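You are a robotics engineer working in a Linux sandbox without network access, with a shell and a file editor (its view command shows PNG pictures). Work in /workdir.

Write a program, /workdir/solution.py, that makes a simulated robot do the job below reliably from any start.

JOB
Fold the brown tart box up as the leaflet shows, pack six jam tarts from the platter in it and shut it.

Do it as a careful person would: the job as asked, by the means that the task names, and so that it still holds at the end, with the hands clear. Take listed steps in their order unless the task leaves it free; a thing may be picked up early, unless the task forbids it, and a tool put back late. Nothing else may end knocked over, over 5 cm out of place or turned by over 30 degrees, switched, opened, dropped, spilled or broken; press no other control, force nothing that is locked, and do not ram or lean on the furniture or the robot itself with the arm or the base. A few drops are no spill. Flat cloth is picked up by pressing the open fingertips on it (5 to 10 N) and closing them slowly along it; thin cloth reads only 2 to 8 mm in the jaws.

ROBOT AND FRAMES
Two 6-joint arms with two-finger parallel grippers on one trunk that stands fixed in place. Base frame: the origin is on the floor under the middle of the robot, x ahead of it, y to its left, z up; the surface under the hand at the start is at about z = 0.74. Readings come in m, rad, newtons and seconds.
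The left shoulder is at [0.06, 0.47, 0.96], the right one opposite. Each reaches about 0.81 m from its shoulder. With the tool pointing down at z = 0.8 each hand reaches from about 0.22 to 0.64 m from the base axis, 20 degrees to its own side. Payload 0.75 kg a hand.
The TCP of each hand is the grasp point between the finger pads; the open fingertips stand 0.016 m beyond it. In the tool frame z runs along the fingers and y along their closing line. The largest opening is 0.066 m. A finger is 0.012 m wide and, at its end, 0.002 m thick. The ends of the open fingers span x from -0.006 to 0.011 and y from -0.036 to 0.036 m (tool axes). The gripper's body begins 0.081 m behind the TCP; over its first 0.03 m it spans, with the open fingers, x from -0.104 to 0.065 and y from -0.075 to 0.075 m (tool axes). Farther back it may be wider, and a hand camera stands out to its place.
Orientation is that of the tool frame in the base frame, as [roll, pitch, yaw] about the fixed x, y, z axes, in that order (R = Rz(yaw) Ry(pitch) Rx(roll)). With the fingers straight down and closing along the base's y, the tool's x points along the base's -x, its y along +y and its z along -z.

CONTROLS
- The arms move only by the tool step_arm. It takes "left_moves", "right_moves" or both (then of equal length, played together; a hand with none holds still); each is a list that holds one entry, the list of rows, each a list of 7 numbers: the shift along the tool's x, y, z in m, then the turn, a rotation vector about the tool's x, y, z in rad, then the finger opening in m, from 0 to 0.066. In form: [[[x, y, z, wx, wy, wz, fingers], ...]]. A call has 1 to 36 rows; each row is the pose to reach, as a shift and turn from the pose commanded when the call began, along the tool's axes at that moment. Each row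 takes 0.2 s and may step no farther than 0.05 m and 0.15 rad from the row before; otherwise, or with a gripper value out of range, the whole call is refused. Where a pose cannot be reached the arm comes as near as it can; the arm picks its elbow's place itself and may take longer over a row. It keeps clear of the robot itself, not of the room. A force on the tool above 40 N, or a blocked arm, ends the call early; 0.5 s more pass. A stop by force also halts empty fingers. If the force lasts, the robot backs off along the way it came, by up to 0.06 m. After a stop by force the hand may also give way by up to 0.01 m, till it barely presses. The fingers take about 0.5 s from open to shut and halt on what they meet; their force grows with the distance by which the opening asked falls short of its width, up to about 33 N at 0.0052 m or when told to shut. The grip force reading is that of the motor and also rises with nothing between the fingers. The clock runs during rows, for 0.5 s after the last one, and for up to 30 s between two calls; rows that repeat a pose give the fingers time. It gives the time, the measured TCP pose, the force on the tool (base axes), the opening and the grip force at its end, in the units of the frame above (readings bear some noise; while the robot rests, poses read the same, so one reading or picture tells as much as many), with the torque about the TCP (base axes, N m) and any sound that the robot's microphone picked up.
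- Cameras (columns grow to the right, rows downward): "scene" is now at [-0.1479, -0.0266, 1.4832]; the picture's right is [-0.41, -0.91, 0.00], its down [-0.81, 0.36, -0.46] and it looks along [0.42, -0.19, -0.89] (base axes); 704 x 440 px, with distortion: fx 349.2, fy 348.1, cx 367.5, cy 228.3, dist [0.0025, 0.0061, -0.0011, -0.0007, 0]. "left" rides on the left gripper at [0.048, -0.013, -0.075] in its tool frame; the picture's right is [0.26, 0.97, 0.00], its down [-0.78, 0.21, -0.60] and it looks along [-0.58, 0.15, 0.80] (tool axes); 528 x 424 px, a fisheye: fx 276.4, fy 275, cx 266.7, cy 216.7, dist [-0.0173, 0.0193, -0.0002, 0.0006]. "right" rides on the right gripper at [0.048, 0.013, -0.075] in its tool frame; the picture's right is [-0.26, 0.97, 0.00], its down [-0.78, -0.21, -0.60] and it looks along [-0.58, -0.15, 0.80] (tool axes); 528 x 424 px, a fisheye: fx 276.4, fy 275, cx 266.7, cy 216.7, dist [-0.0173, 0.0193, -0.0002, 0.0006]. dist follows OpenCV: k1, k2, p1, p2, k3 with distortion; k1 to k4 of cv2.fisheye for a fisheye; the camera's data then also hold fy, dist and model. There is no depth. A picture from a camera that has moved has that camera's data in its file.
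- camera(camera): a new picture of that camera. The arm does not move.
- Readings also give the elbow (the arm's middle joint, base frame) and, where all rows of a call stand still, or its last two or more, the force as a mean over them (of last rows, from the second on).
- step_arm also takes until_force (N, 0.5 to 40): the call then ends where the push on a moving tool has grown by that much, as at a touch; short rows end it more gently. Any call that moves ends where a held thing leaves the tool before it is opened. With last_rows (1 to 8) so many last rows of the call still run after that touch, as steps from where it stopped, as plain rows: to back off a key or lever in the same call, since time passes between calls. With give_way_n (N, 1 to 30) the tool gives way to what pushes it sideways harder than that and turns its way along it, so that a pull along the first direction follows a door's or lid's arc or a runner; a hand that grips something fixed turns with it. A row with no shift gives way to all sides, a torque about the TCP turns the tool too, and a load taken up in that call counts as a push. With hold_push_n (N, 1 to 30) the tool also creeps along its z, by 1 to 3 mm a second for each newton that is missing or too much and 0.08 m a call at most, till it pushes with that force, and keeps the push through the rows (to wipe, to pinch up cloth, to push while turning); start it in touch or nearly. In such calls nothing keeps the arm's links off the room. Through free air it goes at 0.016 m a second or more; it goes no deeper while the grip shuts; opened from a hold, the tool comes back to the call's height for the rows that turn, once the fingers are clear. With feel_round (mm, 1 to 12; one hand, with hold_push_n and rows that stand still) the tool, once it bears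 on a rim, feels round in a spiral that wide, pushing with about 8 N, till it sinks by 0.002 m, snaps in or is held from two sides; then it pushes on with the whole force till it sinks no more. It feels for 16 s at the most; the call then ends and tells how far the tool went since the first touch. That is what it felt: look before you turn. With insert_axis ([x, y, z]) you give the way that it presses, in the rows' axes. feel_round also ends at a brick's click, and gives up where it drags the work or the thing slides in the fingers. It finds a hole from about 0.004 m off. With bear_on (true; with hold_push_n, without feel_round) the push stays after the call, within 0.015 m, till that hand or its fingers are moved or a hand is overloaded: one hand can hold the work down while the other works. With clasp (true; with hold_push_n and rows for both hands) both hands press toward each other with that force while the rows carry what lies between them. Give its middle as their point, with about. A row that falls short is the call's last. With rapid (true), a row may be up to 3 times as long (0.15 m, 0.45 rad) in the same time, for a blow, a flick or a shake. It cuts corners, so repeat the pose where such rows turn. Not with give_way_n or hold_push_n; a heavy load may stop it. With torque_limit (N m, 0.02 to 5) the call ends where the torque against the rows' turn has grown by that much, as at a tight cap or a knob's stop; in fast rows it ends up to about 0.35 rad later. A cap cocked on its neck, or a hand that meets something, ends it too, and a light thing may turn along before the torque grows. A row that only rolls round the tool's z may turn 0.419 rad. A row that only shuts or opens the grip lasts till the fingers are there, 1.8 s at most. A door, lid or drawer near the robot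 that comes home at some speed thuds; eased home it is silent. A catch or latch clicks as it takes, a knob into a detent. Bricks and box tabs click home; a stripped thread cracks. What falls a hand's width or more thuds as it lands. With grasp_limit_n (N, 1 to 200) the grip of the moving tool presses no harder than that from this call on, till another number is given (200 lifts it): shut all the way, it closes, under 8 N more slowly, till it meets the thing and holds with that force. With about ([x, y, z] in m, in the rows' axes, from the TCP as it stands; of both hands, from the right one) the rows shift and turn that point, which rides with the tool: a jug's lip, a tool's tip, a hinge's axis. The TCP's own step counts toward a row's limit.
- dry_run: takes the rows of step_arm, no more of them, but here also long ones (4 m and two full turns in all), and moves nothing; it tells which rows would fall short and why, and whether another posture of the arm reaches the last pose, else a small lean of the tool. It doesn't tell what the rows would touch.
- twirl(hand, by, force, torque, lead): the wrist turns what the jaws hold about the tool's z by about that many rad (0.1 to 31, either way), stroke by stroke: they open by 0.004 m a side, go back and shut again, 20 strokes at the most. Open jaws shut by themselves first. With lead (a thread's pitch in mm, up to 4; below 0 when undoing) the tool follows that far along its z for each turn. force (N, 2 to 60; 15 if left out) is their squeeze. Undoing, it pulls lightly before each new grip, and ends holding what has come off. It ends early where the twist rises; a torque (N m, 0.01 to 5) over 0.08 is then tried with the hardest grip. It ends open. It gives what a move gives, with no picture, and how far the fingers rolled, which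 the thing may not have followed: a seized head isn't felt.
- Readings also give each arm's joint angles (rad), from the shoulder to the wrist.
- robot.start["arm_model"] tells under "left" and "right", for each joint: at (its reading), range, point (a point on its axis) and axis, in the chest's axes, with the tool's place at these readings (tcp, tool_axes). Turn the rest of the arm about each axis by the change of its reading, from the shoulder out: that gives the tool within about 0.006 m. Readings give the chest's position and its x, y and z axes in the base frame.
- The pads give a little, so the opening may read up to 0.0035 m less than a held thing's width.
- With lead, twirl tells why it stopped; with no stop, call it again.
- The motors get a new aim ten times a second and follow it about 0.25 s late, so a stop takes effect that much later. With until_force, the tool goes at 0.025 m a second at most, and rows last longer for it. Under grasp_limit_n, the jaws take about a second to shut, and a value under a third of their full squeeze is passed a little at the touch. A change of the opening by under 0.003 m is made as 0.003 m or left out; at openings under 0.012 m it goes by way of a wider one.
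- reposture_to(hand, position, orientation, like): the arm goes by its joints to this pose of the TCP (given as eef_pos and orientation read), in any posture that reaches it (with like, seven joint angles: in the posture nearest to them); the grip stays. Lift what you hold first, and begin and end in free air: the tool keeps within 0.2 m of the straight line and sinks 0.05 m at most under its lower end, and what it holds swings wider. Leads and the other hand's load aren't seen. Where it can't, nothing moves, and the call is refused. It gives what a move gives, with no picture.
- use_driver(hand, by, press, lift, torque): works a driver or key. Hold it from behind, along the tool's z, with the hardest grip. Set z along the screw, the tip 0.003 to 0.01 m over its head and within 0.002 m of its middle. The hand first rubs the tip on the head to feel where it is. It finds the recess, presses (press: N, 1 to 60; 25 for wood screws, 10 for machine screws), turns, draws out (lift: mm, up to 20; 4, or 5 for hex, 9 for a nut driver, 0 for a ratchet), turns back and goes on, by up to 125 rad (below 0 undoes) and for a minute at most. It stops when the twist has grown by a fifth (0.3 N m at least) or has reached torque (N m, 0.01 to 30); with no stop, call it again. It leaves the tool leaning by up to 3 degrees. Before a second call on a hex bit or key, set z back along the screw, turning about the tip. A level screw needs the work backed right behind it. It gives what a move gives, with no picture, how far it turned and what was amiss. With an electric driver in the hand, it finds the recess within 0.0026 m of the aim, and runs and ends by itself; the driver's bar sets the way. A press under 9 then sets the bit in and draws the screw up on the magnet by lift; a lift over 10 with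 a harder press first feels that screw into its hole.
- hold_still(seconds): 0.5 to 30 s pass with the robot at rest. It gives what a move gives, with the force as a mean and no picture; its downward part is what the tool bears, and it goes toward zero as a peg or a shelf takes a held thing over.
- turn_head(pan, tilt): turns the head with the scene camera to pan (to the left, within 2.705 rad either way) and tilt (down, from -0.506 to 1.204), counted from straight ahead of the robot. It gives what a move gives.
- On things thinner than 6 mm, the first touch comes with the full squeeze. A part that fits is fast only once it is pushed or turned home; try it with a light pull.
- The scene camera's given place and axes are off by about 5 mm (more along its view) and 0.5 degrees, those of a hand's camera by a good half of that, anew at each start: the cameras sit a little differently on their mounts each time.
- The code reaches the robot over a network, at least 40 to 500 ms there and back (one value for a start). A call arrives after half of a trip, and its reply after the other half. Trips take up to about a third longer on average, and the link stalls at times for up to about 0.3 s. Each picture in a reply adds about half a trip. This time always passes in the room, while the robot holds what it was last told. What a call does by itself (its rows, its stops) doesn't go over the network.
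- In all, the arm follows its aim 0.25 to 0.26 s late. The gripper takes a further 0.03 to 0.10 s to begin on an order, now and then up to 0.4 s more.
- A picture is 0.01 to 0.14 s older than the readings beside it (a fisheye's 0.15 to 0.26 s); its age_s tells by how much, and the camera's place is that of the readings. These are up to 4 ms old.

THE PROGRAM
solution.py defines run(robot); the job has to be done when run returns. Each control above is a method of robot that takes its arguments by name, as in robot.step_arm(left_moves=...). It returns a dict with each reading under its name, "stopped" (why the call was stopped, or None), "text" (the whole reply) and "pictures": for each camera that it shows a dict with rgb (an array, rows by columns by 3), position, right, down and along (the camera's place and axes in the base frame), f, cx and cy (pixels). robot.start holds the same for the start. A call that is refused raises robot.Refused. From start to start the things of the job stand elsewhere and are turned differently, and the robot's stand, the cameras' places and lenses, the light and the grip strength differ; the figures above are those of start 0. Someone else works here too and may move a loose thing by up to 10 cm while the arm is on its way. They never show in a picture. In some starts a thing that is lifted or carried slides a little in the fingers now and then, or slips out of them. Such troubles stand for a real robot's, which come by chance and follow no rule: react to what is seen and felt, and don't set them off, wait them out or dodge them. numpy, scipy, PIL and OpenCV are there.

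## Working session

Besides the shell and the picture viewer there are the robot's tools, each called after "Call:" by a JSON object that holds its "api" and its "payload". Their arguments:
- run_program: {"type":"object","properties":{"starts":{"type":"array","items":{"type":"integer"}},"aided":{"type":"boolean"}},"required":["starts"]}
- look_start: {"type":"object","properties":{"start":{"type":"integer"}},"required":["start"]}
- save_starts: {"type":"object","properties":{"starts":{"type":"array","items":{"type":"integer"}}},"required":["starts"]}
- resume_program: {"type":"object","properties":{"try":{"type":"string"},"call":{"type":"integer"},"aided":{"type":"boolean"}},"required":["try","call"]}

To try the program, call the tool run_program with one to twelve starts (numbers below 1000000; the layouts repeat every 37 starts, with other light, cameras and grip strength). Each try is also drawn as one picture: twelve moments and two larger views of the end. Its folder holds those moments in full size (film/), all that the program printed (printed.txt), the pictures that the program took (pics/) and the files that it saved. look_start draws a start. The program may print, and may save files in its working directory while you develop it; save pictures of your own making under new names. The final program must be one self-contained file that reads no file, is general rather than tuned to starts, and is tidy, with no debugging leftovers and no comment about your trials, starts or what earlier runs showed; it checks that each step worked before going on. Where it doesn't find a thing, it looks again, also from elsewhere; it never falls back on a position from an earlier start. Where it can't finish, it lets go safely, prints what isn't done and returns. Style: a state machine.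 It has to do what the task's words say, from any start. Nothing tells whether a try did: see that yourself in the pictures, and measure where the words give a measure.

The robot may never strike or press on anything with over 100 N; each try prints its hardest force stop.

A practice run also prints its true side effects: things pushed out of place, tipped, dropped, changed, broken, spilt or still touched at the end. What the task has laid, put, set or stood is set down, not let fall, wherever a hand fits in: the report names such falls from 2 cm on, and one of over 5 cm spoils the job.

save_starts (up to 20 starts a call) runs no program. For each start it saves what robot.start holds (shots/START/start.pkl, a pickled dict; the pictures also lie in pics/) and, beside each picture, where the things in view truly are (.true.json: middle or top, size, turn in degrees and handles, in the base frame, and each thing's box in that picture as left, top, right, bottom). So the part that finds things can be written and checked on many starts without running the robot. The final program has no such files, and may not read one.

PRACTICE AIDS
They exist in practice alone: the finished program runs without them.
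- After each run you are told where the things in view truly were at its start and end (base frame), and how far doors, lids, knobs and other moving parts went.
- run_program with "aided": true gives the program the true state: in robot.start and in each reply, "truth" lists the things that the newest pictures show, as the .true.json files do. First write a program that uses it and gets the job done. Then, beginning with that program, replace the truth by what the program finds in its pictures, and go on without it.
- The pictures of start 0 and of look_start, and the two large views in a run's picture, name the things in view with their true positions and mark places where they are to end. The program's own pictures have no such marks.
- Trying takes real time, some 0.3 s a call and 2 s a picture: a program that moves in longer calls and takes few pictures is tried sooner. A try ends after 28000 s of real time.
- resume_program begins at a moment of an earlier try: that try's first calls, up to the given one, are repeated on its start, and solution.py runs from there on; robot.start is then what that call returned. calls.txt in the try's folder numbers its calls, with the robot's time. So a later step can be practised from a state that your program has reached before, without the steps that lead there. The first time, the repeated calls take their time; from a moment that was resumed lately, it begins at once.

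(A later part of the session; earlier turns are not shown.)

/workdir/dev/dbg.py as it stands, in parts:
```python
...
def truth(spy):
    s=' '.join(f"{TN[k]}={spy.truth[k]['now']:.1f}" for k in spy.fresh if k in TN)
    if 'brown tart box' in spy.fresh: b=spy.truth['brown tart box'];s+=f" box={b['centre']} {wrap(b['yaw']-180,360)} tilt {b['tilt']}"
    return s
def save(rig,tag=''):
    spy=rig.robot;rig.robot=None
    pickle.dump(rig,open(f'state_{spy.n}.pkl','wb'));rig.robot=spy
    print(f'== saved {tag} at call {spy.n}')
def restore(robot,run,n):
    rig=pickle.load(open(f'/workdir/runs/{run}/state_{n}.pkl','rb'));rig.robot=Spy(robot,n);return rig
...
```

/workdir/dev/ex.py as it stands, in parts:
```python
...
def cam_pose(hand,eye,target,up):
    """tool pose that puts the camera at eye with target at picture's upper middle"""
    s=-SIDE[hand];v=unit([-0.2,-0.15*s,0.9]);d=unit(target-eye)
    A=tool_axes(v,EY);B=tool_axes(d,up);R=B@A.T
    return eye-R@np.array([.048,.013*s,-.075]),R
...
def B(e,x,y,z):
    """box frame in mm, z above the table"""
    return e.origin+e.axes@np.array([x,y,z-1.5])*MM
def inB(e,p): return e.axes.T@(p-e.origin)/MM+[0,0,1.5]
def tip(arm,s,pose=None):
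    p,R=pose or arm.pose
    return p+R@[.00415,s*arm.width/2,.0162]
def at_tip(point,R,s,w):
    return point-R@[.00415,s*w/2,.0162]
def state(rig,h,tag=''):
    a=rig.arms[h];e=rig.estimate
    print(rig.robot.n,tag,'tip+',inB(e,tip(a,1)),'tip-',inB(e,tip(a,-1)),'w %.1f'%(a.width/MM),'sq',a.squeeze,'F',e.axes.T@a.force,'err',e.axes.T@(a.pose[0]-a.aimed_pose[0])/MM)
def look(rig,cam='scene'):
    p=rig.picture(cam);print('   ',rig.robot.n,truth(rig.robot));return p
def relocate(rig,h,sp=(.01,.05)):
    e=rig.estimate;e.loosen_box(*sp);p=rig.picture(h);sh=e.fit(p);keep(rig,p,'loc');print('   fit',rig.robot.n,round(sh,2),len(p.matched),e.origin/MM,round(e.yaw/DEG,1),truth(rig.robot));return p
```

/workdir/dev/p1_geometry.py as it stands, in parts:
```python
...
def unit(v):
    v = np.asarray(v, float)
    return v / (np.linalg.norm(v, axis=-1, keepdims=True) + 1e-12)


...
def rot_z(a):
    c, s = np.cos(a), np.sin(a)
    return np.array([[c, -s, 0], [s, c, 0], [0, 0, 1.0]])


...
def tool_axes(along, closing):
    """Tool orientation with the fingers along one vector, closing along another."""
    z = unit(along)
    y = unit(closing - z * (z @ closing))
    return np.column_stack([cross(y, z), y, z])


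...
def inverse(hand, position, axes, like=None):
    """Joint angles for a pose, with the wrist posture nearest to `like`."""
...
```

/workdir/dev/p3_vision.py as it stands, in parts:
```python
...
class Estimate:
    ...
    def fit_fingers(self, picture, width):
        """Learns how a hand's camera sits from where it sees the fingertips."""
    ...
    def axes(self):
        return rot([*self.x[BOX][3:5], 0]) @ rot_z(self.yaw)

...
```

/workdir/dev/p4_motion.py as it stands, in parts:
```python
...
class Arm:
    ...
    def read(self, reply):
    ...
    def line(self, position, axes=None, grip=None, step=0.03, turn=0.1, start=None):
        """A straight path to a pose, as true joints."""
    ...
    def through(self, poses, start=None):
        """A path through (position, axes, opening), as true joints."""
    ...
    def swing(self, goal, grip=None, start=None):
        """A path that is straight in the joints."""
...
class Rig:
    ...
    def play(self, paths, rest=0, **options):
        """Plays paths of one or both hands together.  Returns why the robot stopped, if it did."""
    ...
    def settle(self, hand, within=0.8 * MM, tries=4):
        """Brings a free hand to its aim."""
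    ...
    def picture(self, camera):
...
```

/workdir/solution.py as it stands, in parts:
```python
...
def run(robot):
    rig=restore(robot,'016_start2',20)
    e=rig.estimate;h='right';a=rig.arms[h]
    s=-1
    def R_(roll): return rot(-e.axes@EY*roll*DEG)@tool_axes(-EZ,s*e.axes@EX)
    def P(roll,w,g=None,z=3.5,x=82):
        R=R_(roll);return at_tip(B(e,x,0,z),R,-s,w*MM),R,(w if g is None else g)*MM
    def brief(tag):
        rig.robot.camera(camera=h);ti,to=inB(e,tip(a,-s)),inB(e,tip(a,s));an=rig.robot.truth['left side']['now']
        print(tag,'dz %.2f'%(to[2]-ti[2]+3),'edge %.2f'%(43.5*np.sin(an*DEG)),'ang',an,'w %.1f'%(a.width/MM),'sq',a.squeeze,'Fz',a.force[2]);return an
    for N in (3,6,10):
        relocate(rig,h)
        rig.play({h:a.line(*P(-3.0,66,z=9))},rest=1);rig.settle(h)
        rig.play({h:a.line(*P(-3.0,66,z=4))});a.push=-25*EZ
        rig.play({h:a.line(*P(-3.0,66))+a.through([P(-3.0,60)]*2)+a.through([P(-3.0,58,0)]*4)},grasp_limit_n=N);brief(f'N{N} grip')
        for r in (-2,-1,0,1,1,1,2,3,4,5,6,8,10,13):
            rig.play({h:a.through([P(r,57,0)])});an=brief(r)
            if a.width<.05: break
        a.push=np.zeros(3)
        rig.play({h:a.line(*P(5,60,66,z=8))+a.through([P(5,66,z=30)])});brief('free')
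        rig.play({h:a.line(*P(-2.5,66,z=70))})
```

Call:
{"api": "resume_program", "payload": {"try": "016_start2", "call": 20, "aided": true}}

```text
start 2: the program ran to its end; ended at 98 s after 91 calls; force stops 0; side effects: none; picture: runs/018_start2/film.png
truly, at the start (base frame, m): brown tart box middle [0.364, -0.248, 0.741], turned -178.0 degrees; jam tart middle [0.324, 0.174, 0.761], turned 148.0 degrees; brown tart box inside top [0.364, -0.249, 0.743], turned -178.0 degrees; jam tart middle [0.498, 0.214, 0.761], turned 138.0 degrees; jam tart middle [0.432, 0.111, 0.761], turned 108.0 degrees; jam tart middle [0.513, 0.132, 0.761], turned 150.0 degrees; jam tart middle [0.408, 0.195, 0.761], turned 125.0 degrees; jam tart middle [0.341, 0.089, 0.761], turned -176.0 degrees; brown tart box wall top middle [0.358, -0.1, 0.741], turned to 0.0 degrees (shut 90.0, open 0.0); brown tart box front wall middle [0.359, -0.124, 0.741], turned to -0.0 degrees (shut 90.0, open 0.0); brown tart box inner wall middle [0.357, -0.075, 0.741], turned to 0.0 degrees (shut 90.0, open 0.0); brown tart box right front ear middle [0.241, -0.127, 0.741], turned to 0.0 degrees (shut 90.0, open 0.0); brown tart box left front ear middle [0.477, -0.117, 0.741], turned to 0.0 degrees (shut 90.0, open 0.0); brown tart box right side middle [0.246, -0.253, 0.741], turned to 0.0 degrees (shut 90.0, open 0.0); platter middle [0.419, 0.152, 0.745], turned 104.0 degrees; brown tart box left side middle [0.482, -0.243, 0.741], turned to 0.0 degrees (shut 90.0, open 0.0)
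truly, at the end (base frame, m): brown tart box middle [0.353, -0.251, 0.742], turned -177.0 degrees; jam tart middle [0.324, 0.174, 0.761], turned 148.0 degrees; brown tart box inside top [0.354, -0.252, 0.743], turned -177.0 degrees; jam tart middle [0.498, 0.214, 0.761], turned 138.0 degrees; jam tart middle [0.432, 0.111, 0.761], turned 108.0 degrees; jam tart middle [0.513, 0.132, 0.761], turned 150.0 degrees; jam tart middle [0.408, 0.195, 0.761], turned 125.0 degrees; jam tart middle [0.341, 0.089, 0.761], turned -176.0 degrees; brown tart box left side middle [0.471, -0.244, 0.742], turned to 0.1 degrees (shut 90.0, open 0.0); brown tart box left front ear middle [0.464, -0.119, 0.742], turned to 0.0 degrees (shut 90.0, open 0.0); brown tart box left back ear middle [0.478, -0.367, 0.742], turned to 0.1 degrees (shut 90.0, open 0.0); brown tart box front wall middle [0.347, -0.128, 0.742], turned to 0.0 degrees (shut 90.0, open 0.0); brown tart box back wall middle [0.36, -0.374, 0.741], turned to -0.0 degrees (shut 90.0, open 0.0); brown tart box wall top middle [0.345, -0.103, 0.742], turned to -0.0 degrees (shut 90.0, open 0.0); brown tart box inner wall middle [0.344, -0.078, 0.742], turned to -0.0 degrees (shut 90.0, open 0.0); brown tart box right side middle [0.236, -0.257, 0.742], turned to 0.0 degrees (shut 90.0, open 0.0)
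truly, parts that move: brown tart box wall top turns from 90 (shut) to 0 (open) degrees: 0 at the start, 0 to 0 on the way, -0 at the end; brown tart box front wall turns from 90 (shut) to 0 (open) degrees: -0 at the start, -0 to -0 on the way, 0 at the end; brown tart box inner wall turns from 90 (shut) to 0 (open) degrees: 0 at the start, 0 to 0 on the way, -0 at the end; brown tart box right front ear turns from 90 (shut) to 0 (open) degrees: 0 at the start, 0 to 0 on the way, 0 at the end; brown tart box left front ear turns from 90 (shut) to 0 (open) degrees: 0 at the start, 0 to 0 on the way, 0 at the end; brown tart box right side turns from 90 (shut) to 0 (open) degrees: 0 at the start, 0 to 0 on the way, 0 at the end; brown tart box left side turns from 90 (shut) to 0 (open) degrees: 0 at the start, 0 to 11.5 on the way, 0.1 at the end; brown tart box back wall turns from 90 (shut) to 0 (open) degrees: -0 at the start, -0 to -0 on the way, -0 at the end
   fit 22 0.99 140 [ 374.07 -249.11  741.51] 3.1 far side=0.0 far front ear=0.0 far back ear=0.0 front=-0.0 back=-0.0 top=0.0 inner=0.0 near side=0.0 box=[0.364, -0.248, 0.741] 2.0 tilt 0
N3 grip dz 0.30 edge 0.00 ang 0.0 w 51.7 sq 8.4 Fz 14.7
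-2 dz 0.93 edge 0.68 ang 0.9 w 51.7 sq 3.7 Fz 14.8
-1 dz 1.85 edge 1.59 ang 2.1 w 51.7 sq 4.0 Fz 14.3
0 dz 2.81 edge 2.58 ang 3.4 w 51.7 sq 3.7 Fz 14.2
1 dz 3.43 edge 2.81 ang 3.7 w 51.7 sq 3.5 Fz 15.1
1 dz 3.43 edge 2.81 ang 3.7 w 51.7 sq 2.6 Fz 14.4
1 dz 3.43 edge 2.81 ang 3.7 w 51.6 sq 3.5 Fz 14.73
2 dz 4.51 edge 3.26 ang 4.3 w 51.7 sq 3.2 Fz 14.5
3 dz 4.76 edge 0.76 ang 1.0 w 42.4 sq 1.0 Fz 17.1
free dz 8.74 edge 0.76 ang 1.0 w 65.9 sq 0.1 Fz -1.6
   fit 49 0.99 136 [ 369.29 -249.9   741.52] 2.8 far side=1.0 far front ear=0.0 far back ear=0.0 front=0.0 back=0.0 top=-0.0 inner=-0.0 near side=-0.0 box=[0.36, -0.249, 0.742] 3.0 tilt 0
N6 grip dz 0.28 edge 0.76 ang 1.0 w 53.3 sq 5.3 Fz 15.7
-2 dz 0.93 edge 1.37 ang 1.8 w 53.2 sq 4.6 Fz 15.9
-1 dz 2.14 edge 2.58 ang 3.4 w 53.2 sq 5.3 Fz 16.2
0 dz 2.78 edge 3.19 ang 4.2 w 53.2 sq 5.4 Fz 17.0
1 dz 3.98 edge 4.09 ang 5.4 w 53.2 sq 5.1 Fz 15.9
1 dz 4.09 edge 4.09 ang 5.4 w 53.0 sq 4.7 Fz 15.4
1 dz 4.09 edge 4.09 ang 5.4 w 53.0 sq 5.1 Fz 15.21
2 dz 4.88 edge 4.47 ang 5.9 w 53.0 sq 4.7 Fz 15.2
3 dz 5.71 edge 4.70 ang 6.2 w 53.0 sq 4.4 Fz 13.8
4 dz 5.05 edge 0.38 ang 0.5 w 37.1 sq 2.0 Fz 19.9
free dz 8.62 edge 0.38 ang 0.5 w 66.0 sq 0.1 Fz -1.8
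   fit 77 0.99 138 [ 365.34 -250.26  741.52] 3.0 far side=0.5 far front ear=0.0 far back ear=0.0 front=0.0 back=0.0 top=-0.0 inner=-0.0 near side=0.0 box=[0.357, -0.249, 0.742] 3.0 tilt 0
N10 grip dz 0.42 edge 0.38 ang 0.5 w 55.6 sq 9.2 Fz 13.9
-2 dz 1.27 edge 1.29 ang 1.7 w 55.6 sq 9.0 Fz 14.3
-1 dz 2.14 edge 2.28 ang 3.0 w 55.6 sq 8.7 Fz 13.4
0 dz 3.29 edge 3.34 ang 4.4 w 55.6 sq 8.5 Fz 14.9
1 dz 4.19 edge 4.24 ang 5.6 w 55.6 sq 8.5 Fz 14.9
1 dz 4.18 edge 4.24 ang 5.6 w 55.5 sq 8.8 Fz 14.9
1 dz 4.18 edge 4.24 ang 5.6 w 55.5 sq 8.7 Fz 15.32
2 dz 5.00 edge 5.08 ang 6.7 w 55.5 sq 7.9 Fz 15.9
3 dz 5.88 edge 5.98 ang 7.9 w 55.4 sq 8.0 Fz 14.7
4 dz 6.81 edge 6.95 ang 9.2 w 55.3 sq 7.4 Fz 12.7
5 dz 8.30 edge 8.37 ang 11.1 w 55.1 sq 9.9 Fz 14.3
6 dz 8.78 edge 8.67 ang 11.5 w 55.1 sq 9.3 Fz 13.5
8 dz 6.97 edge 0.00 ang 0.0 w 32.2 sq 1.4 Fz 17.3
free dz 8.95 edge 0.08 ang 0.1 w 65.7 sq 0.1 Fz -2.1
```

```bash
cd /workdir && python3 - <<'E'
s=open('solution.py').read()
s=s.replace("for N in (3,6,10):","for N,top in ((14,10),(14,20),(14,36)):").replace("a.push=-25*EZ","a.push=-36*EZ")
s=s.replace("for r in (-2,-1,0,1,1,1,2,3,4,5,6,8,10,13):","for r in [r for r in (0,3,6,8,10,12,14,17,20,24,28,32,36) if r<=top]:")
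s=s.replace("rig.play({h:a.line(*P(5,60,66,z=8))+a.through([P(5,66,z=30)])});brief('free')","rig.play({h:a.through([P(r,58,66,z=6)]*3+[P(r,66,z=30)])});brief('free')")
s=s.replace("if a.width<.05: break","if a.width<.045: break")
open('solution.py','w').write(s)
E
```

```text
(no output)
```

Call:
{"api": "resume_program", "payload": {"try": "016_start2", "call": 20, "aided": true}}

```text
start 2: the program ran to its end; ended at 85 s after 62 calls; force stops 0; side effects: none; picture: runs/019_start2/film.png
truly, at the start (base frame, m): brown tart box middle [0.364, -0.248, 0.741], turned -178.0 degrees; jam tart middle [0.324, 0.174, 0.761], turned 148.0 degrees; brown tart box inside top [0.364, -0.249, 0.743], turned -178.0 degrees; jam tart middle [0.498, 0.214, 0.761], turned 138.0 degrees; jam tart middle [0.432, 0.111, 0.761], turned 108.0 degrees; jam tart middle [0.513, 0.132, 0.761], turned 150.0 degrees; jam tart middle [0.408, 0.195, 0.761], turned 125.0 degrees; jam tart middle [0.341, 0.089, 0.761], turned -176.0 degrees; brown tart box wall top middle [0.358, -0.1, 0.741], turned to 0.0 degrees (shut 90.0, open 0.0); brown tart box front wall middle [0.359, -0.124, 0.741], turned to -0.0 degrees (shut 90.0, open 0.0); brown tart box inner wall middle [0.357, -0.075, 0.741], turned to 0.0 degrees (shut 90.0, open 0.0); brown tart box right front ear middle [0.241, -0.127, 0.741], turned to 0.0 degrees (shut 90.0, open 0.0); brown tart box left front ear middle [0.477, -0.117, 0.741], turned to 0.0 degrees (shut 90.0, open 0.0); brown tart box right side middle [0.246, -0.253, 0.741], turned to 0.0 degrees (shut 90.0, open 0.0); platter middle [0.419, 0.152, 0.745], turned 104.0 degrees; brown tart box left side middle [0.482, -0.243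, 0.741], turned to 0.0 degrees (shut 90.0, open 0.0)
truly, at the end (base frame, m): brown tart box middle [0.355, -0.252, 0.742], turned -177.0 degrees; jam tart middle [0.324, 0.174, 0.761], turned 148.0 degrees; brown tart box inside top [0.356, -0.253, 0.743], turned -177.0 degrees; jam tart middle [0.498, 0.214, 0.761], turned 138.0 degrees; jam tart middle [0.432, 0.111, 0.761], turned 108.0 degrees; jam tart middle [0.513, 0.132, 0.761], turned 150.0 degrees; jam tart middle [0.408, 0.195, 0.761], turned 125.0 degrees; jam tart middle [0.341, 0.089, 0.761], turned -176.0 degrees; brown tart box left side middle [0.473, -0.245, 0.742], turned to 0.1 degrees (shut 90.0, open 0.0); brown tart box left front ear middle [0.466, -0.12, 0.742], turned to 0.0 degrees (shut 90.0, open 0.0); brown tart box left back ear middle [0.48, -0.368, 0.742], turned to 0.1 degrees (shut 90.0, open 0.0); brown tart box front wall middle [0.349, -0.129, 0.742], turned to 0.0 degrees (shut 90.0, open 0.0); brown tart box back wall middle [0.362, -0.375, 0.742], turned to -0.0 degrees (shut 90.0, open 0.0); brown tart box wall top middle [0.347, -0.104, 0.742], turned to -0.0 degrees (shut 90.0, open 0.0); brown tart box inner wall middle [0.346, -0.079, 0.742], turned to -0.0 degrees (shut 90.0, open 0.0); brown tart box right side middle [0.237, -0.258, 0.742], turned to 0.0 degrees (shut 90.0, open 0.0)
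truly, parts that move: brown tart box wall top turns from 90 (shut) to 0 (open) degrees: 0 at the start, 0 to 0 on the way, -0 at the end; brown tart box front wall turns from 90 (shut) to 0 (open) degrees: -0 at the start, -0 to -0 on the way, 0 at the end; brown tart box inner wall turns from 90 (shut) to 0 (open) degrees: 0 at the start, 0 to 0 on the way, -0 at the end; brown tart box right front ear turns from 90 (shut) to 0 (open) degrees: 0 at the start, 0 to 0 on the way, 0 at the end; brown tart box left front ear turns from 90 (shut) to 0 (open) degrees: 0 at the start, 0 to 0 on the way, 0 at the end; brown tart box right side turns from 90 (shut) to 0 (open) degrees: 0 at the start, 0 to 0 on the way, 0 at the end; brown tart box left side turns from 90 (shut) to 0 (open) degrees: 0 at the start, 0 to 12.7 on the way, 0.1 at the end; brown tart box back wall turns from 90 (shut) to 0 (open) degrees: -0 at the start, -0 to -0 on the way, -0 at the end
   fit 22 0.99 140 [ 374.07 -249.11  741.51] 3.1 far side=0.0 far front ear=0.0 far back ear=0.0 front=-0.0 back=-0.0 top=0.0 inner=0.0 near side=0.0 box=[0.364, -0.248, 0.741] 2.0 tilt 0
N14 grip dz 0.50 edge 0.23 ang 0.3 w 53.0 sq 12.1 Fz 20.3
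0 dz 2.82 edge 2.66 ang 3.5 w 53.0 sq 11.6 Fz 20.1
3 dz 5.75 edge 5.60 ang 7.4 w 52.8 sq 12.6 Fz 20.5
6 dz 8.53 edge 8.30 ang 11.0 w 52.6 sq 12.4 Fz 19.0
8 dz 9.31 edge 0.00 ang 0.0 w 48.4 sq 0.0 Fz 19.7
10 dz 7.37 edge 0.00 ang 0.0 w 29.6 sq 2.3 Fz 25.2
free dz 14.73 edge 0.08 ang 0.1 w 66.0 sq 0.0 Fz -1.4
   fit 41 0.99 139 [ 371.03 -249.47  741.52] 2.8 far side=0.1 far front ear=0.0 far back ear=0.1 front=0.0 back=0.0 top=-0.0 inner=-0.0 near side=0.0 box=[0.362, -0.249, 0.741] 3.0 tilt 0
N14 grip dz 0.46 edge 0.15 ang 0.2 w 53.6 sq 12.9 Fz 22.5
0 dz 2.87 edge 2.73 ang 3.6 w 53.6 sq 11.7 Fz 21.6
3 dz 5.72 edge 5.68 ang 7.5 w 53.4 sq 12.0 Fz 21.8
6 dz 8.68 edge 8.45 ang 11.2 w 53.0 sq 12.9 Fz 21.4
8 dz 8.77 edge 0.00 ang 0.0 w 44.7 sq 0.0 Fz 23.1
free dz 12.52 edge 0.00 ang 0.0 w 65.8 sq 0.0 Fz -2.8
   fit 61 0.99 138 [ 367.82 -250.34  741.52] 3.3 far side=0.0 far front ear=0.0 far back ear=0.1 front=0.0 back=-0.0 top=-0.0 inner=-0.0 near side=0.0 box=[0.359, -0.25, 0.742] 3.0 tilt 0
N14 grip dz 0.66 edge 0.23 ang 0.3 w 51.1 sq 12.3 Fz 20.1
0 dz 2.95 edge 2.81 ang 3.7 w 51.1 sq 12.6 Fz 17.8
3 dz 5.51 edge 5.45 ang 7.2 w 51.0 sq 11.7 Fz 18.5
6 dz 8.35 edge 8.23 ang 10.9 w 50.7 sq 12.7 Fz 19.8
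8 dz 9.82 edge 9.56 ang 12.7 w 50.6 sq 12.2 Fz 17.8
10 dz 7.59 edge 0.00 ang 0.0 w 29.8 sq 0.5 Fz 23.7
free dz 14.29 edge 0.08 ang 0.1 w 66.0 sq 0.0 Fz -3.0
```

```bash
cd /workdir && python3 - <<'E'
s=open('solution.py').read()
s=s.replace("for N,top in ((14,10),(14,20),(14,36)):","for N,top in ((20,36),(28,36)):").replace("a.push=-36*EZ","a.push=-50*EZ")
s=s.replace("(0,3,6,8,10,12,14,17,20,24,28,32,36)","(-1,1,3,5,6,7,8,9,10,11,12,14,17,20,24,28,32,36)")
s=s.replace("a.through([P(-3.0,58,0)]*4)},grasp_limit_n=N)","a.through([P(-3.0,58,0)]*4)},grasp_limit_n=7);brief('touch');rig.play({h:a.through([P(-2.4,57,0)]*3)},grasp_limit_n=N)")
s=s.replace("an=brief(r)\n","an=brief(r)\n            if an<1 and r>0: break\n")
open('solution.py','w').write(s)
E
```

```text
(no output)
```

Call:
{"api": "resume_program", "payload": {"try": "016_start2", "call": 20, "aided": true}}

```text
start 2: the program crashed; ended at 57 s after 31 calls; force stops 0; side effects: tart box is still touched; picture: runs/020_start2/film.png
truly, at the start (base frame, m): brown tart box middle [0.364, -0.248, 0.741], turned -178.0 degrees; jam tart middle [0.324, 0.174, 0.761], turned 148.0 degrees; brown tart box inside top [0.364, -0.249, 0.743], turned -178.0 degrees; jam tart middle [0.498, 0.214, 0.761], turned 138.0 degrees; jam tart middle [0.432, 0.111, 0.761], turned 108.0 degrees; jam tart middle [0.513, 0.132, 0.761], turned 150.0 degrees; jam tart middle [0.408, 0.195, 0.761], turned 125.0 degrees; jam tart middle [0.341, 0.089, 0.761], turned -176.0 degrees; brown tart box wall top middle [0.358, -0.1, 0.741], turned to 0.0 degrees (shut 90.0, open 0.0); brown tart box front wall middle [0.359, -0.124, 0.741], turned to -0.0 degrees (shut 90.0, open 0.0); brown tart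 box inner wall middle [0.357, -0.075, 0.741], turned to 0.0 degrees (shut 90.0, open 0.0); brown tart box right front ear middle [0.241, -0.127, 0.741], turned to 0.0 degrees (shut 90.0, open 0.0); brown tart box left front ear middle [0.477, -0.117, 0.741], turned to 0.0 degrees (shut 90.0, open 0.0); brown tart box right side middle [0.246, -0.253, 0.741], turned to 0.0 degrees (shut 90.0, open 0.0); platter middle [0.419, 0.152, 0.745], turned 104.0 degrees; brown tart box left side middle [0.482, -0.243, 0.741], turned to 0.0 degrees (shut 90.0, open 0.0)
truly, at the end (base frame, m): brown tart box middle [0.367, -0.247, 0.741], turned -178.0 degrees; jam tart middle [0.324, 0.174, 0.761], turned 148.0 degrees; brown tart box inside top [0.367, -0.249, 0.743], turned -178.0 degrees; jam tart middle [0.498, 0.214, 0.761], turned 138.0 degrees; jam tart middle [0.432, 0.111, 0.761], turned 108.0 degrees; jam tart middle [0.513, 0.132, 0.761], turned 150.0 degrees; jam tart middle [0.408, 0.195, 0.761], turned 125.0 degrees; jam tart middle [0.341, 0.089, 0.761], turned -176.0 degrees; brown tart box left side middle [0.485, -0.243, 0.741], turned to 0.0 degrees (shut 90.0, open 0.0); brown tart box left front ear middle [0.48, -0.118, 0.742], turned to 0.0 degrees (shut 90.0, open 0.0); brown tart box left back ear middle [0.49, -0.366, 0.742], turned to 0.1 degrees (shut 90.0, open 0.0); brown tart box front wall middle [0.363, -0.124, 0.742], turned to 0.0 degrees (shut 90.0, open 0.0); brown tart box back wall middle [0.372, -0.371, 0.741], turned to 0.0 degrees (shut 90.0, open 0.0); brown tart box wall top middle [0.362, -0.099, 0.742], turned to 0.0 degrees (shut 90.0, open 0.0); brown tart box inner wall middle [0.361, -0.075, 0.742], turned to 0.0 degrees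 (shut 90.0, open 0.0); brown tart box right side middle [0.249, -0.252, 0.742], turned to 0.0 degrees (shut 90.0, open 0.0)
truly, parts that move: brown tart box wall top turns from 90 (shut) to 0 (open) degrees: 0 at the start, 0 to 0 on the way, 0 at the end; brown tart box front wall turns from 90 (shut) to 0 (open) degrees: -0 at the start, -0 to -0 on the way, 0 at the end; brown tart box inner wall turns from 90 (shut) to 0 (open) degrees: 0 at the start, 0 to 0 on the way, 0 at the end; brown tart box right front ear turns from 90 (shut) to 0 (open) degrees: 0 at the start, 0 to 0 on the way, 0 at the end; brown tart box left front ear turns from 90 (shut) to 0 (open) degrees: 0 at the start, 0 to 0 on the way, 0 at the end; brown tart box right side turns from 90 (shut) to 0 (open) degrees: 0 at the start, 0 to 0 on the way, 0 at the end; brown tart box left side turns from 90 (shut) to 0 (open) degrees: 0 at the start, 0 to 13.6 on the way, 0 at the end; brown tart box back wall turns from 90 (shut) to 0 (open) degrees: -0 at the start, -0 to -0 on the way, 0 at the end
   fit 22 0.99 140 [ 374.07 -249.11  741.51] 3.1 far side=0.0 far front ear=0.0 far back ear=0.0 front=-0.0 back=-0.0 top=0.0 inner=0.0 near side=0.0 box=[0.364, -0.248, 0.741] 2.0 tilt 0
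touch dz 0.27 edge 0.00 ang 0.0 w 60.3 sq 5.9 Fz 26.8
N20 grip dz 0.82 edge 0.53 ang 0.7 w 52.9 sq 19.5 Fz 27.9
-1 dz 1.60 edge 1.44 ang 1.9 w 52.8 sq 19.2 Fz 29.6
1 dz 3.91 edge 3.79 ang 5.0 w 52.6 sq 17.9 Fz 29.4
3 dz 5.51 edge 5.53 ang 7.3 w 52.6 sq 18.8 Fz 29.5
5 dz 7.42 edge 7.55 ang 10.0 w 52.4 sq 18.1 Fz 30.7
6 dz 8.04 edge 8.23 ang 10.9 w 52.4 sq 17.8 Fz 29.3
7 dz 9.01 edge 8.97 ang 11.9 w 52.3 sq 17.1 Fz 31.7
8 dz 9.73 edge 9.34 ang 12.4 w 52.3 sq 17.3 Fz 28.5
9 dz 10.75 edge 10.23 ang 13.6 w 52.1 sq 19.2 Fz 29.9
10 dz 9.21 edge 0.00 ang 0.0 w 40.0 sq 0.1 Fz 35.0
Traceback (most recent call last):
  File "solution.py", line 23, in run
    rig.play({h:a.through([P(r,58,66,z=6)]*3+[P(r,66,z=30)])});brief('free')
    ~~~~~~~~^^^^^^^^^^^^^^^^^^^^^^^^^^^^^^^^^^^^^^^^^^^^^^^^^^
  File "/workdir/dev/p4_motion.py", line 152, in play
    reply = self.take(self.robot.step_arm(**moves, **options))
                      ~~~~~~~~~~~~~~~~~~~^^^^^^^^^^^^^^^^^^^^
  File "/workdir/dev/dbg.py", line 12, in g
    r=f(**a);s.n+=1;s.note(r)
Refused: row 1 steps farther than a row can; nothing moved
```

```bash
cd /workdir/runs/020_start2; python3 - <<'E'
import glob,cv2,numpy as np
fs=sorted(glob.glob('pics/*right.png'))[-11:];print(fs)
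ims=[]
for f in [fs[i] for i in (0,1,5,8,9,10)]:
    im=cv2.imread(f);g=(255*(im/255.)**0.6).astype(np.uint8);ims.append(cv2.resize(g[60:300,150:430],None,fx=2.2,fy=2.2,interpolation=cv2.INTER_CUBIC))
cv2.imwrite('/tmp/m.png',np.vstack([np.hstack(ims[:3]),np.hstack(ims[3:])]))
E
```

```text
['pics/039_right.png', 'pics/041_right.png', 'pics/043_right.png', 'pics/045_right.png', 'pics/047_right.png', 'pics/050_right.png', 'pics/052_right.png', 'pics/054_right.png', 'pics/056_right.png', 'pics/058_right.png', 'pics/061_right.png']
```

View /tmp/m.png

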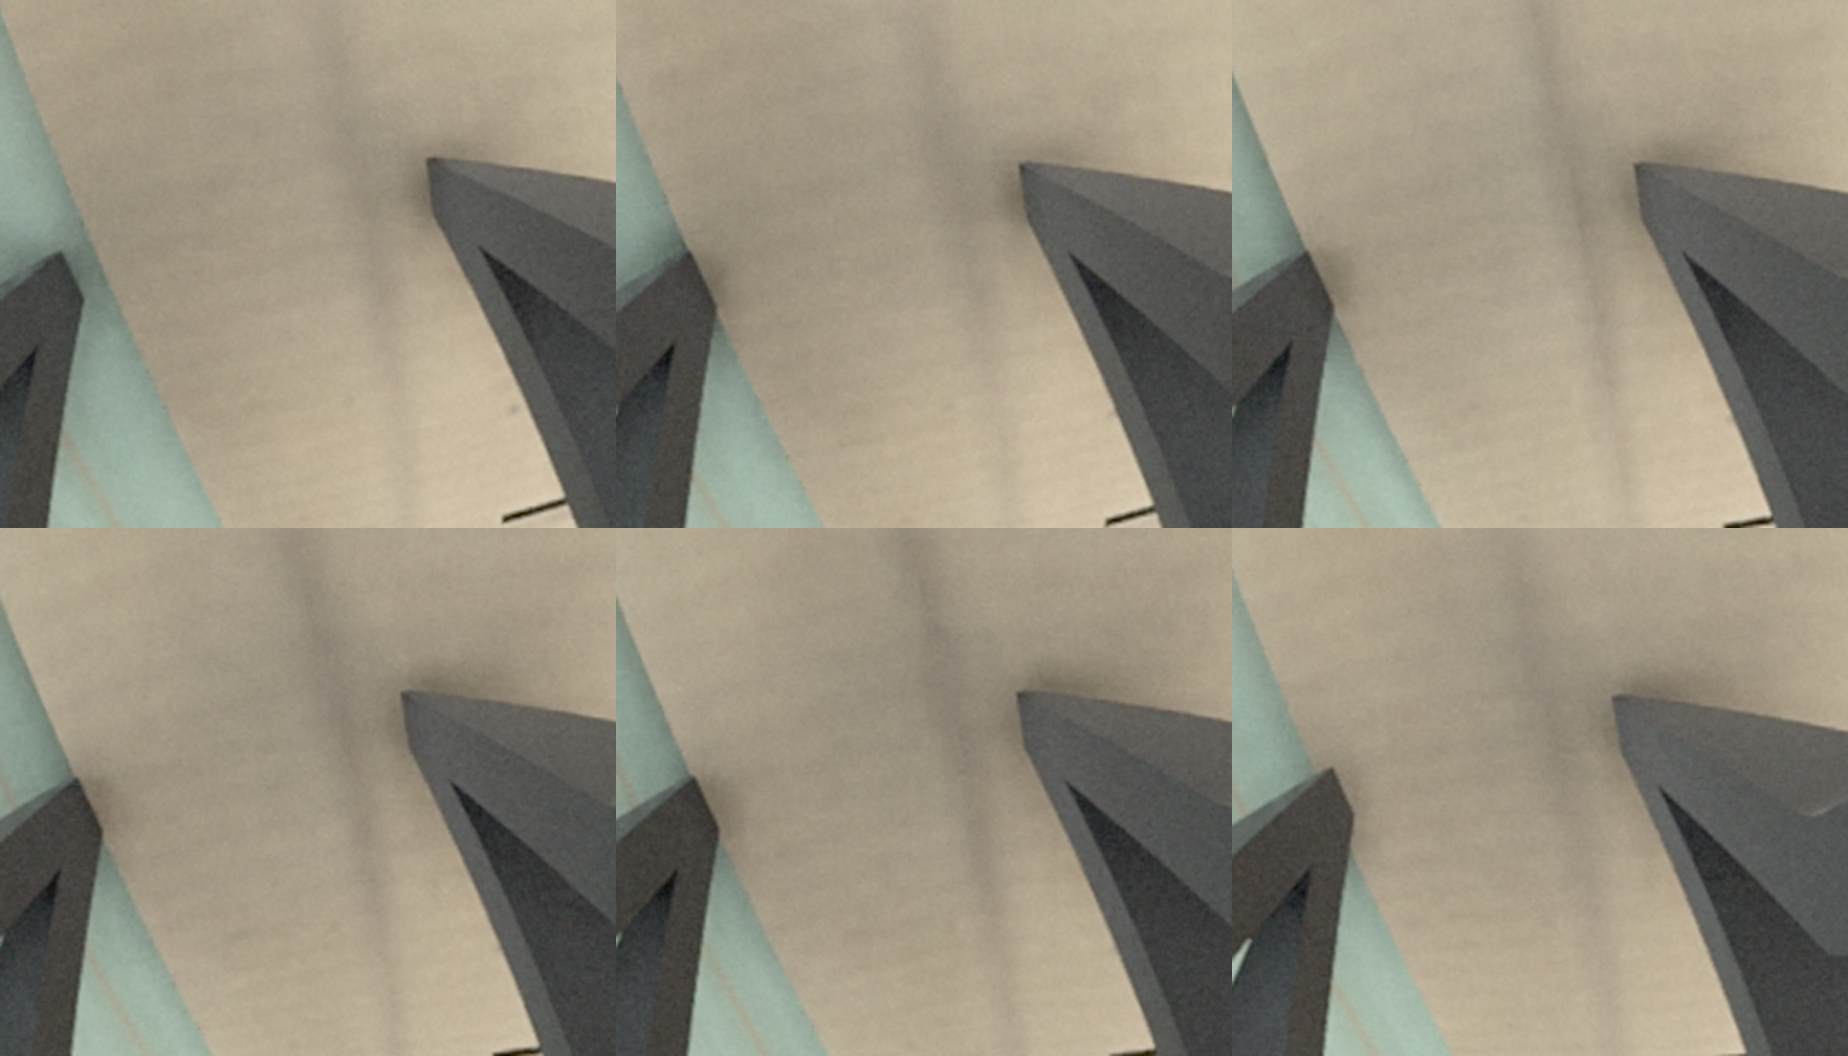

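```bash
cd /workdir && cat >> dev/ex.py <<'E'
def calibrate_left(rig):
    e=rig.estimate;h='left';a=rig.arms[h]
    for eye,tg,tw in(((0,.28,.22),(0,.08,0),0),((-.06,.22,.16),(0,.1,0),.7),((.06,.3,.14),(0,.12,0),-.7),((0,.32,.12),(0,.14,0),1.5)):
        P,R=cam_pose(h,e.origin+e.axes@eye,e.origin+e.axes@tg,rot_z(tw)@EY)
        q=inverse(h,P,R,a.aimed_joints)
        rig.play({h:a.swing(q)});p=rig.picture(h);nf=e.fit_fingers(p,a.width);sh=e.fit(p)
        print(nf,round(sh,2),len(p.matched),e.x[OFFSETS[h]]/DEG,e.x[MOUNT[h]][:3]/MM,e.origin/MM,round(e.yaw/DEG,2))
E
cat > solution.py <<'E'
import sys;sys.path.insert(0,'/workdir/dev')
from ex import *
def run(robot):
    rig=restore(robot,'016_start2',20)
    e=rig.estimate;a=rig.arms['right'];l=rig.arms['left']
    R=tool_axes(unit(e.axes@[0,.4,-1]),-e.axes@EX)
    rig.play({'right':a.line(at_tip(B(e,0,-80,120),R,0,.066),R)})
    calibrate_left(rig)
    rig.play({'right':a.line(at_tip(B(e,0,0,8),R,0,.066),R)},rest=1)
    a.push=-25*EZ;rig.play({'right':a.line(at_tip(B(e,0,0,4),R,0,.066),R)},rest=2);state(rig,'right','hold')
    save(rig)
    h='left';s=1
    def P(lean,y,z,w=66):
        R=rot(-e.axes@EX*lean*DEG)@tool_axes(-EZ,s*e.axes@EY);return at_tip(B(e,0,y,z),R,s,w*MM),R,w*MM
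    p,R,_=P(45,205,60);rig.play({h:l.swing(inverse(h,p,R))})
    for lean in (45,60,30,15):
        rig.play({h:l.line(*P(lean,200,40))})
        rig.play({h:l.line(*P(lean,200,8))},rest=1);rig.settle(h);e.fit(rig.picture(h))
        rig.play({h:l.line(*P(lean,200,3))});l.push=-12*EZ
        rig.play({h:l.line(*P(lean,200,1))},rest=2);state(rig,h,f'lean {lean} down')
        for y in (194,190,186,182):
            rig.play({h:l.line(*P(lean,y,1),step=.002)},rest=1);state(rig,h,f'y{y}');look(rig,h)
        rig.play({h:l.line(*P(lean,202,1),step=.004)});l.push=np.zeros(3)
        rig.play({h:l.line(*P(lean,202,40))})
E
```

```text
(no output)
```

Call:
{"api": "resume_program", "payload": {"try": "016_start2", "call": 20, "aided": true}}

```text
start 2: the program ran to its end; ended at 156 s after 109 calls; force stops 0; side effects: tart box is still touched; picture: runs/021_start2/film.png
truly, at the start (base frame, m): brown tart box middle [0.364, -0.248, 0.741], turned -178.0 degrees; jam tart middle [0.324, 0.174, 0.761], turned 148.0 degrees; brown tart box inside top [0.364, -0.249, 0.743], turned -178.0 degrees; jam tart middle [0.498, 0.214, 0.761], turned 138.0 degrees; jam tart middle [0.432, 0.111, 0.761], turned 108.0 degrees; jam tart middle [0.513, 0.132, 0.761], turned 150.0 degrees; jam tart middle [0.408, 0.195, 0.761], turned 125.0 degrees; jam tart middle [0.341, 0.089, 0.761], turned -176.0 degrees; brown tart box wall top middle [0.358, -0.1, 0.741], turned to 0.0 degrees (shut 90.0, open 0.0); brown tart box front wall middle [0.359, -0.124, 0.741], turned to -0.0 degrees (shut 90.0, open 0.0); brown tart box inner wall middle [0.357, -0.075, 0.741], turned to 0.0 degrees (shut 90.0, open 0.0); brown tart box right front ear middle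 [0.241, -0.127, 0.741], turned to 0.0 degrees (shut 90.0, open 0.0); brown tart box left front ear middle [0.477, -0.117, 0.741], turned to 0.0 degrees (shut 90.0, open 0.0); brown tart box right side middle [0.246, -0.253, 0.741], turned to 0.0 degrees (shut 90.0, open 0.0); platter middle [0.419, 0.152, 0.745], turned 104.0 degrees; brown tart box left side middle [0.482, -0.243, 0.741], turned to 0.0 degrees (shut 90.0, open 0.0)
truly, at the end (base frame, m): brown tart box middle [0.365, -0.248, 0.741], turned -178.0 degrees; jam tart middle [0.401, 0.178, 0.761], turned 82.0 degrees; brown tart box inside top [0.365, -0.249, 0.743], turned -178.0 degrees; jam tart middle [0.465, 0.236, 0.761], turned 138.0 degrees; jam tart middle [0.48, 0.155, 0.761], turned 150.0 degrees; jam tart middle [0.375, 0.22, 0.761], turned 127.0 degrees; jam tart middle [0.308, 0.113, 0.761], turned -176.0 degrees; jam tart middle [0.291, 0.198, 0.761], turned 147.0 degrees; brown tart box inner wall middle [0.357, -0.075, 0.742], turned to -0.0 degrees (shut 90.0, open 0.0); brown tart box wall top middle [0.358, -0.1, 0.742], turned to -0.0 degrees (shut 90.0, open 0.0); brown tart box front wall middle [0.36, -0.125, 0.742], turned to 0.0 degrees (shut 90.0, open 0.0); brown tart box right side middle [0.247, -0.253, 0.741], turned to 0.0 degrees (shut 90.0, open 0.0); brown tart box left side middle [0.483, -0.243, 0.741], turned to 0.0 degrees (shut 90.0, open 0.0); brown tart box back wall middle [0.37, -0.371, 0.741], turned to 0.0 degrees (shut 90.0, open 0.0); brown tart box left front ear middle [0.477, -0.117, 0.742], turned to -0.0 degrees (shut 90.0, open 0.0); brown tart box right front ear middle [0.242, -0.127, 0.742], turned to -0.0 degrees (shut 90.0, open 0.0)
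truly, parts that move: brown tart box wall top turns from 90 (shut) to 0 (open) degrees: 0 at the start, 0 to 0 on the way, -0 at the end; brown tart box front wall turns from 90 (shut) to 0 (open) degrees: -0 at the start, -0 to -0 on the way, 0 at the end; brown tart box inner wall turns from 90 (shut) to 0 (open) degrees: 0 at the start, 0 to 0 on the way, -0 at the end; brown tart box right front ear turns from 90 (shut) to 0 (open) degrees: 0 at the start, 0 to 0 on the way, -0 at the end; brown tart box left front ear turns from 90 (shut) to 0 (open) degrees: 0 at the start, 0 to 0 on the way, -0 at the end; brown tart box right side turns from 90 (shut) to 0 (open) degrees: 0 at the start, 0 to 0 on the way, 0 at the end; brown tart box left side turns from 90 (shut) to 0 (open) degrees: 0 at the start, 0 to 0 on the way, 0 at the end; brown tart box back wall turns from 90 (shut) to 0 (open) degrees: -0 at the start, -0 to -0 on the way, 0 at the end
0 box=[0.365, -0.248, 0.741] 2.0 tilt 0
91 lean 30 down tip+ [ -0.21 200.65   1.96] tip- [ -0.5  143.81  34.9 ] w 65.7 sq 0.0 F [-3.05  3.16 10.5 ] err [-0.29  0.81  0.91]
92 y194 tip+ [ -0.38 200.03   1.76] tip- [  0.01 142.5   34.12] w 66.0 sq 0.0 F [-6.19 12.42 11.9 ] err [-0.02  5.69  0.48]
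    94 inner=0.0 top=-0.0 front=-0.0 near side=0.0 far side=0.0 back=0.0 far front ear=-0.0 near front ear=-0.0 box=[0.365, -0.248, 0.741] 2.0 tilt 0
95 y190 tip+ [  1.11 198.05   1.98] tip- [  1.6  140.4   34.11] w 66.0 sq 0.0 F [-4.95 11.06 10.6 ] err [1.49 7.6  0.62]
    97 inner=0.0 top=-0.0 front=-0.0 near side=0.0 far side=0.0 back=0.0 far front ear=-0.0 near front ear=-0.0 box=[0.365, -0.248, 0.741] 2.0 tilt 0
98 y186 tip+ [  2.37 194.86   1.99] tip- [  3.   137.21  34.12] w 66.0 sq 0.1 F [-4.77 10.75 11.3 ] err [2.79 8.42 0.63]
    100 inner=0.0 top=-0.0 front=-0.0 near side=0.0 far side=0.0 back=0.0 far front ear=-0.0 near front ear=-0.0 box=[0.365, -0.248, 0.741] 2.0 tilt 0
101 y182 tip+ [  3.68 192.06   2.14] tip- [  4.24 134.35  34.16] w 66.0 sq 0.0 F [-4.59 12.24 12.4 ] err [4.05 9.56 0.75]
    103 inner=-0.0 top=-0.0 front=-0.0 near side=0.0 far side=0.0 far front ear=-0.0 back=0.0 near front ear=-0.0 box=[0.365, -0.248, 0.741] 2.0 tilt 0
115 lean 15 down tip+ [  0.72 198.18   1.15] tip- [  0.61 134.99  18.01] w 65.4 sq 0.2 F [-1.5   2.08  5.7 ] err [ 0.61 -1.56  0.05]
116 y194 tip+ [  0.62 198.19   1.04] tip- [  0.75 134.19  17.15] w 66.0 sq 0.0 F [-5.92  9.81  8.4 ] err [ 0.77  3.83 -0.41]
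    118 inner=-0.0 top=-0.0 front=0.0 near side=0.0 far side=0.0 back=0.0 far front ear=-0.0 near front ear=-0.0 box=[0.365, -0.248, 0.741] 2.0 tilt 0
119 y190 tip+ [  1.17 196.49   1.11] tip- [  1.43 132.46  17.11] w 66.0 sq 0.0 F [-5.36 10.98  7.5 ] err [ 1.33  6.1  -0.37]
    121 inner=-0.0 top=-0.0 front=0.0 near side=0.0 far side=0.0 far front ear=-0.0 back=0.0 near front ear=-0.0 box=[0.365, -0.248, 0.741] 2.0 tilt 0
122 y186 tip+ [  2.93 192.61   1.03] tip- [  3.36 128.52  16.77] w 66.0 sq 0.1 F [-5.64 11.39  9.  ] err [ 3.16  6.14 -0.57]
    124 inner=-0.0 top=-0.0 front=0.0 near side=0.0 far front ear=-0.0 far side=0.0 back=0.0 near front ear=-0.0 box=[0.365, -0.248, 0.741] 2.0 tilt 0
125 y182 tip+ [  3.07 192.35   0.91] tip- [  3.91 128.11  16.02] w 66.0 sq 0.2 F [-7.76 17.11 11.8 ] err [ 3.56  9.67 -0.99]
    127 inner=-0.0 top=-0.0 front=0.0 far front ear=-0.0 near side=0.0 far side=0.0 back=0.0 near front ear=-0.0 box=[0.365, -0.248, 0.741] 2.0 tilt 0
```

```bash
cd /workdir && grep -v "^    " runs/021_start2/printed.txt | head -20 | cut -c1-170; ls runs/021_start2/pics/*left.png | tail -24 | tr '\n' ' '
```

```text
2 0.95 405 [ 0.89  0.03 -0.16 -4.45 -0.49  0.8 ] [ 1.49  1.06 -0.44] [ 371.66 -245.86  741.52] 2.78
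2 0.99 312 [ 0.79  0.28 -0.11 -4.02 -0.35  0.14] [ 1.45  0.65 -0.38] [ 371.42 -245.41  741.52] 2.82
1 0.95 450 [ 0.87  0.14  0.23 -3.77 -0.49  0.07] [ 1.69  0.8  -0.18] [ 370.83 -244.53  741.52] 2.97
2 0.97 501 [ 0.82  0.18 -0.06 -3.63 -0.48 -0.33] [ 1.42  0.44 -0.35] [ 371.05 -244.53  741.52] 2.88
35 hold tip+ [-33.53   1.24   5.67] tip- [32.37  1.24  5.67] w 65.9 sq 0.1 F [-3.2  -3.94 22.  ] err [-0.56  1.19  1.66]
== saved  at call 35
46 lean 45 down tip+ [  0.55 199.25   2.59] tip- [  0.2  153.29  48.69] w 65.1 sq 0.1 F [-1.97  2.6   9.3 ] err [ 0.38 -0.4   1.31]
47 y194 tip+ [  1.41 198.38   2.48] tip- [  1.33 151.82  48.55] w 65.5 sq 0.0 F [-6.13 11.62 13.9 ] err [1.39 4.36 1.25]
50 y190 tip+ [  3.78 195.06   2.67] tip- [  3.75 148.28  48.79] w 65.7 sq 0.0 F [-5.49 10.39 12.8 ] err [3.77 4.92 1.49]
53 y186 tip+ [  6.82 192.19   2.73] tip- [  7.03 145.41  48.87] w 65.7 sq 0.1 F [-2.31  7.93 11.8 ] err [6.81 6.08 1.56]
56 y182 tip+ [ 11.74 192.05   2.56] tip- [ 12.13 145.12  48.68] w 65.8 sq 0.1 F [-3.31 11.88 12.3 ] err [11.7   9.87  1.42]
70 lean 60 down tip+ [  0.79 199.57   2.49] tip- [  0.54 167.04  58.65] w 64.9 sq 0.1 F [-3.25  7.07 11.5 ] err [ 0.74 -0.23  1.02]
71 y194 tip+ [  2.09 197.5    2.46] tip- [  2.21 164.59  58.63] w 65.1 sq 0.0 F [-4.91  9.86 13.1 ] err [2.17 3.49 1.05]
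74 y190 tip+ [  3.81 195.44   2.38] tip- [  3.94 162.54  58.55] w 65.1 sq 0.0 F [-5.92  9.81 12.6 ] err [3.82 5.45 0.98]
77 y186 tip+ [  5.35 192.32   2.39] tip- [  5.53 159.42  58.56] w 65.1 sq 0.0 F [-4.59 10.34 12.  ] err [5.34 6.35 0.99]
80 y182 tip+ [ 17.14 192.04   2.34] tip- [ 17.65 158.93  58.62] w 65.3 sq 0.0 F [-1.69 12.2  13.6 ] err [16.94 10.02  1.05]
91 lean 30 down tip+ [ -0.21 200.65   1.96] tip- [ -0.5  143.81  34.9 ] w 65.7 sq 0.0 F [-3.05  3.16 10.5 ] err [-0.29  0.81  0.91]
92 y194 tip+ [ -0.38 200.03   1.76] tip- [  0.01 142.5   34.12] w 66.0 sq 0.0 F [-6.19 12.42 11.9 ] err [-0.02  5.69  0.48]
95 y190 tip+ [  1.11 198.05   1.98] tip- [  1.6  140.4   34.11] w 66.0 sq 0.0 F [-4.95 11.06 10.6 ] err [1.49 7.6  0.62]
98 y186 tip+ [  2.37 194.86   1.99] tip- [  3.   137.21  34.12] w 66.0 sq 0.1 F [-4.77 10.75 11.3 ] err [2.79 8.42 0.63]
runs/021_start2/pics/031_left.png runs/021_start2/pics/034_left.png runs/021_start2/pics/038_left.png runs/021_start2/pics/042_left.png runs/021_start2/pics/055_left.png runs/021_start2/pics/061_left.png runs/021_start2/pics/064_left.png runs/021_start2/pics/068_left.png runs/021_start2/pics/071_left.png runs/021_start2/pics/083_left.png runs/021_start2/pics/089_left.png runs/021_start2/pics/092_left.png runs/021_start2/pics/096_left.png runs/021_start2/pics/099_left.png runs/021_start2/pics/108_left.png runs/021_start2/pics/114_left.png runs/021_start2/pics/117_left.png runs/021_start2/pics/120_left.png runs/021_start2/pics/124_left.png runs/021_start2/pics/135_left.png runs/021_start2/pics/141_left.png runs/021_start2/pics/144_left.png runs/021_start2/pics/148_left.png runs/021_start2/pics/151_left.png 
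```

```bash
cd /workdir && cat > solution.py <<'E'
import sys;sys.path.insert(0,'/workdir/dev')
from ex import *
def run(robot):
    rig=restore(robot,'016_start2',20)
    e=rig.estimate;h='right';a=rig.arms[h]
    s=-1
    def R_(roll): return rot(-e.axes@EY*roll*DEG)@tool_axes(-EZ,s*e.axes@EX)
    def P(roll,w,g=None,z=3.5,x=82):
        R=R_(roll);return at_tip(B(e,x,0,z),R,-s,w*MM),R,(w if g is None else g)*MM
    def brief(tag):
        rig.robot.camera(camera=h);ti,to=inB(e,tip(a,-s)),inB(e,tip(a,s));an=rig.robot.truth['left side']['now']
        print(tag,'dz %.2f'%(to[2]-ti[2]+3),'edge %.2f'%(43.5*np.sin(an*DEG)),'ang',an,'w %.1f'%(a.width/MM),'sq',a.squeeze,'Fz',a.force[2]);return an
    relocate(rig,h)
    rig.play({h:a.line(*P(-3.0,66,z=9))},rest=1);rig.settle(h)
    rig.play({h:a.line(*P(-3.0,66,z=4))});a.push=-36*EZ
    rig.play({h:a.line(*P(-3.0,66))+a.through([P(-3.0,60)]*2)})
    for N,rolls in ((8,(1,)),(10,(3,5)),(14,(3,6,9,12,15,18,21,24,28,32,36))):
        rig.play({h:a.through([P(-2.7,58,0)]*6)},grasp_limit_n=N);brief(f'N{N} grip')
        for r in rolls:
            rig.play({h:a.through([P(r,57,0)])});an=brief(r)
            if an<1: break
        w=a.width/MM+4
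        rig.play({h:a.through([P(r,57,w)]*3)});brief('free')
        rig.play({h:a.line(*P(-2.7,58,w+2))})
    save(rig)
E
```

```text
(no output)
```

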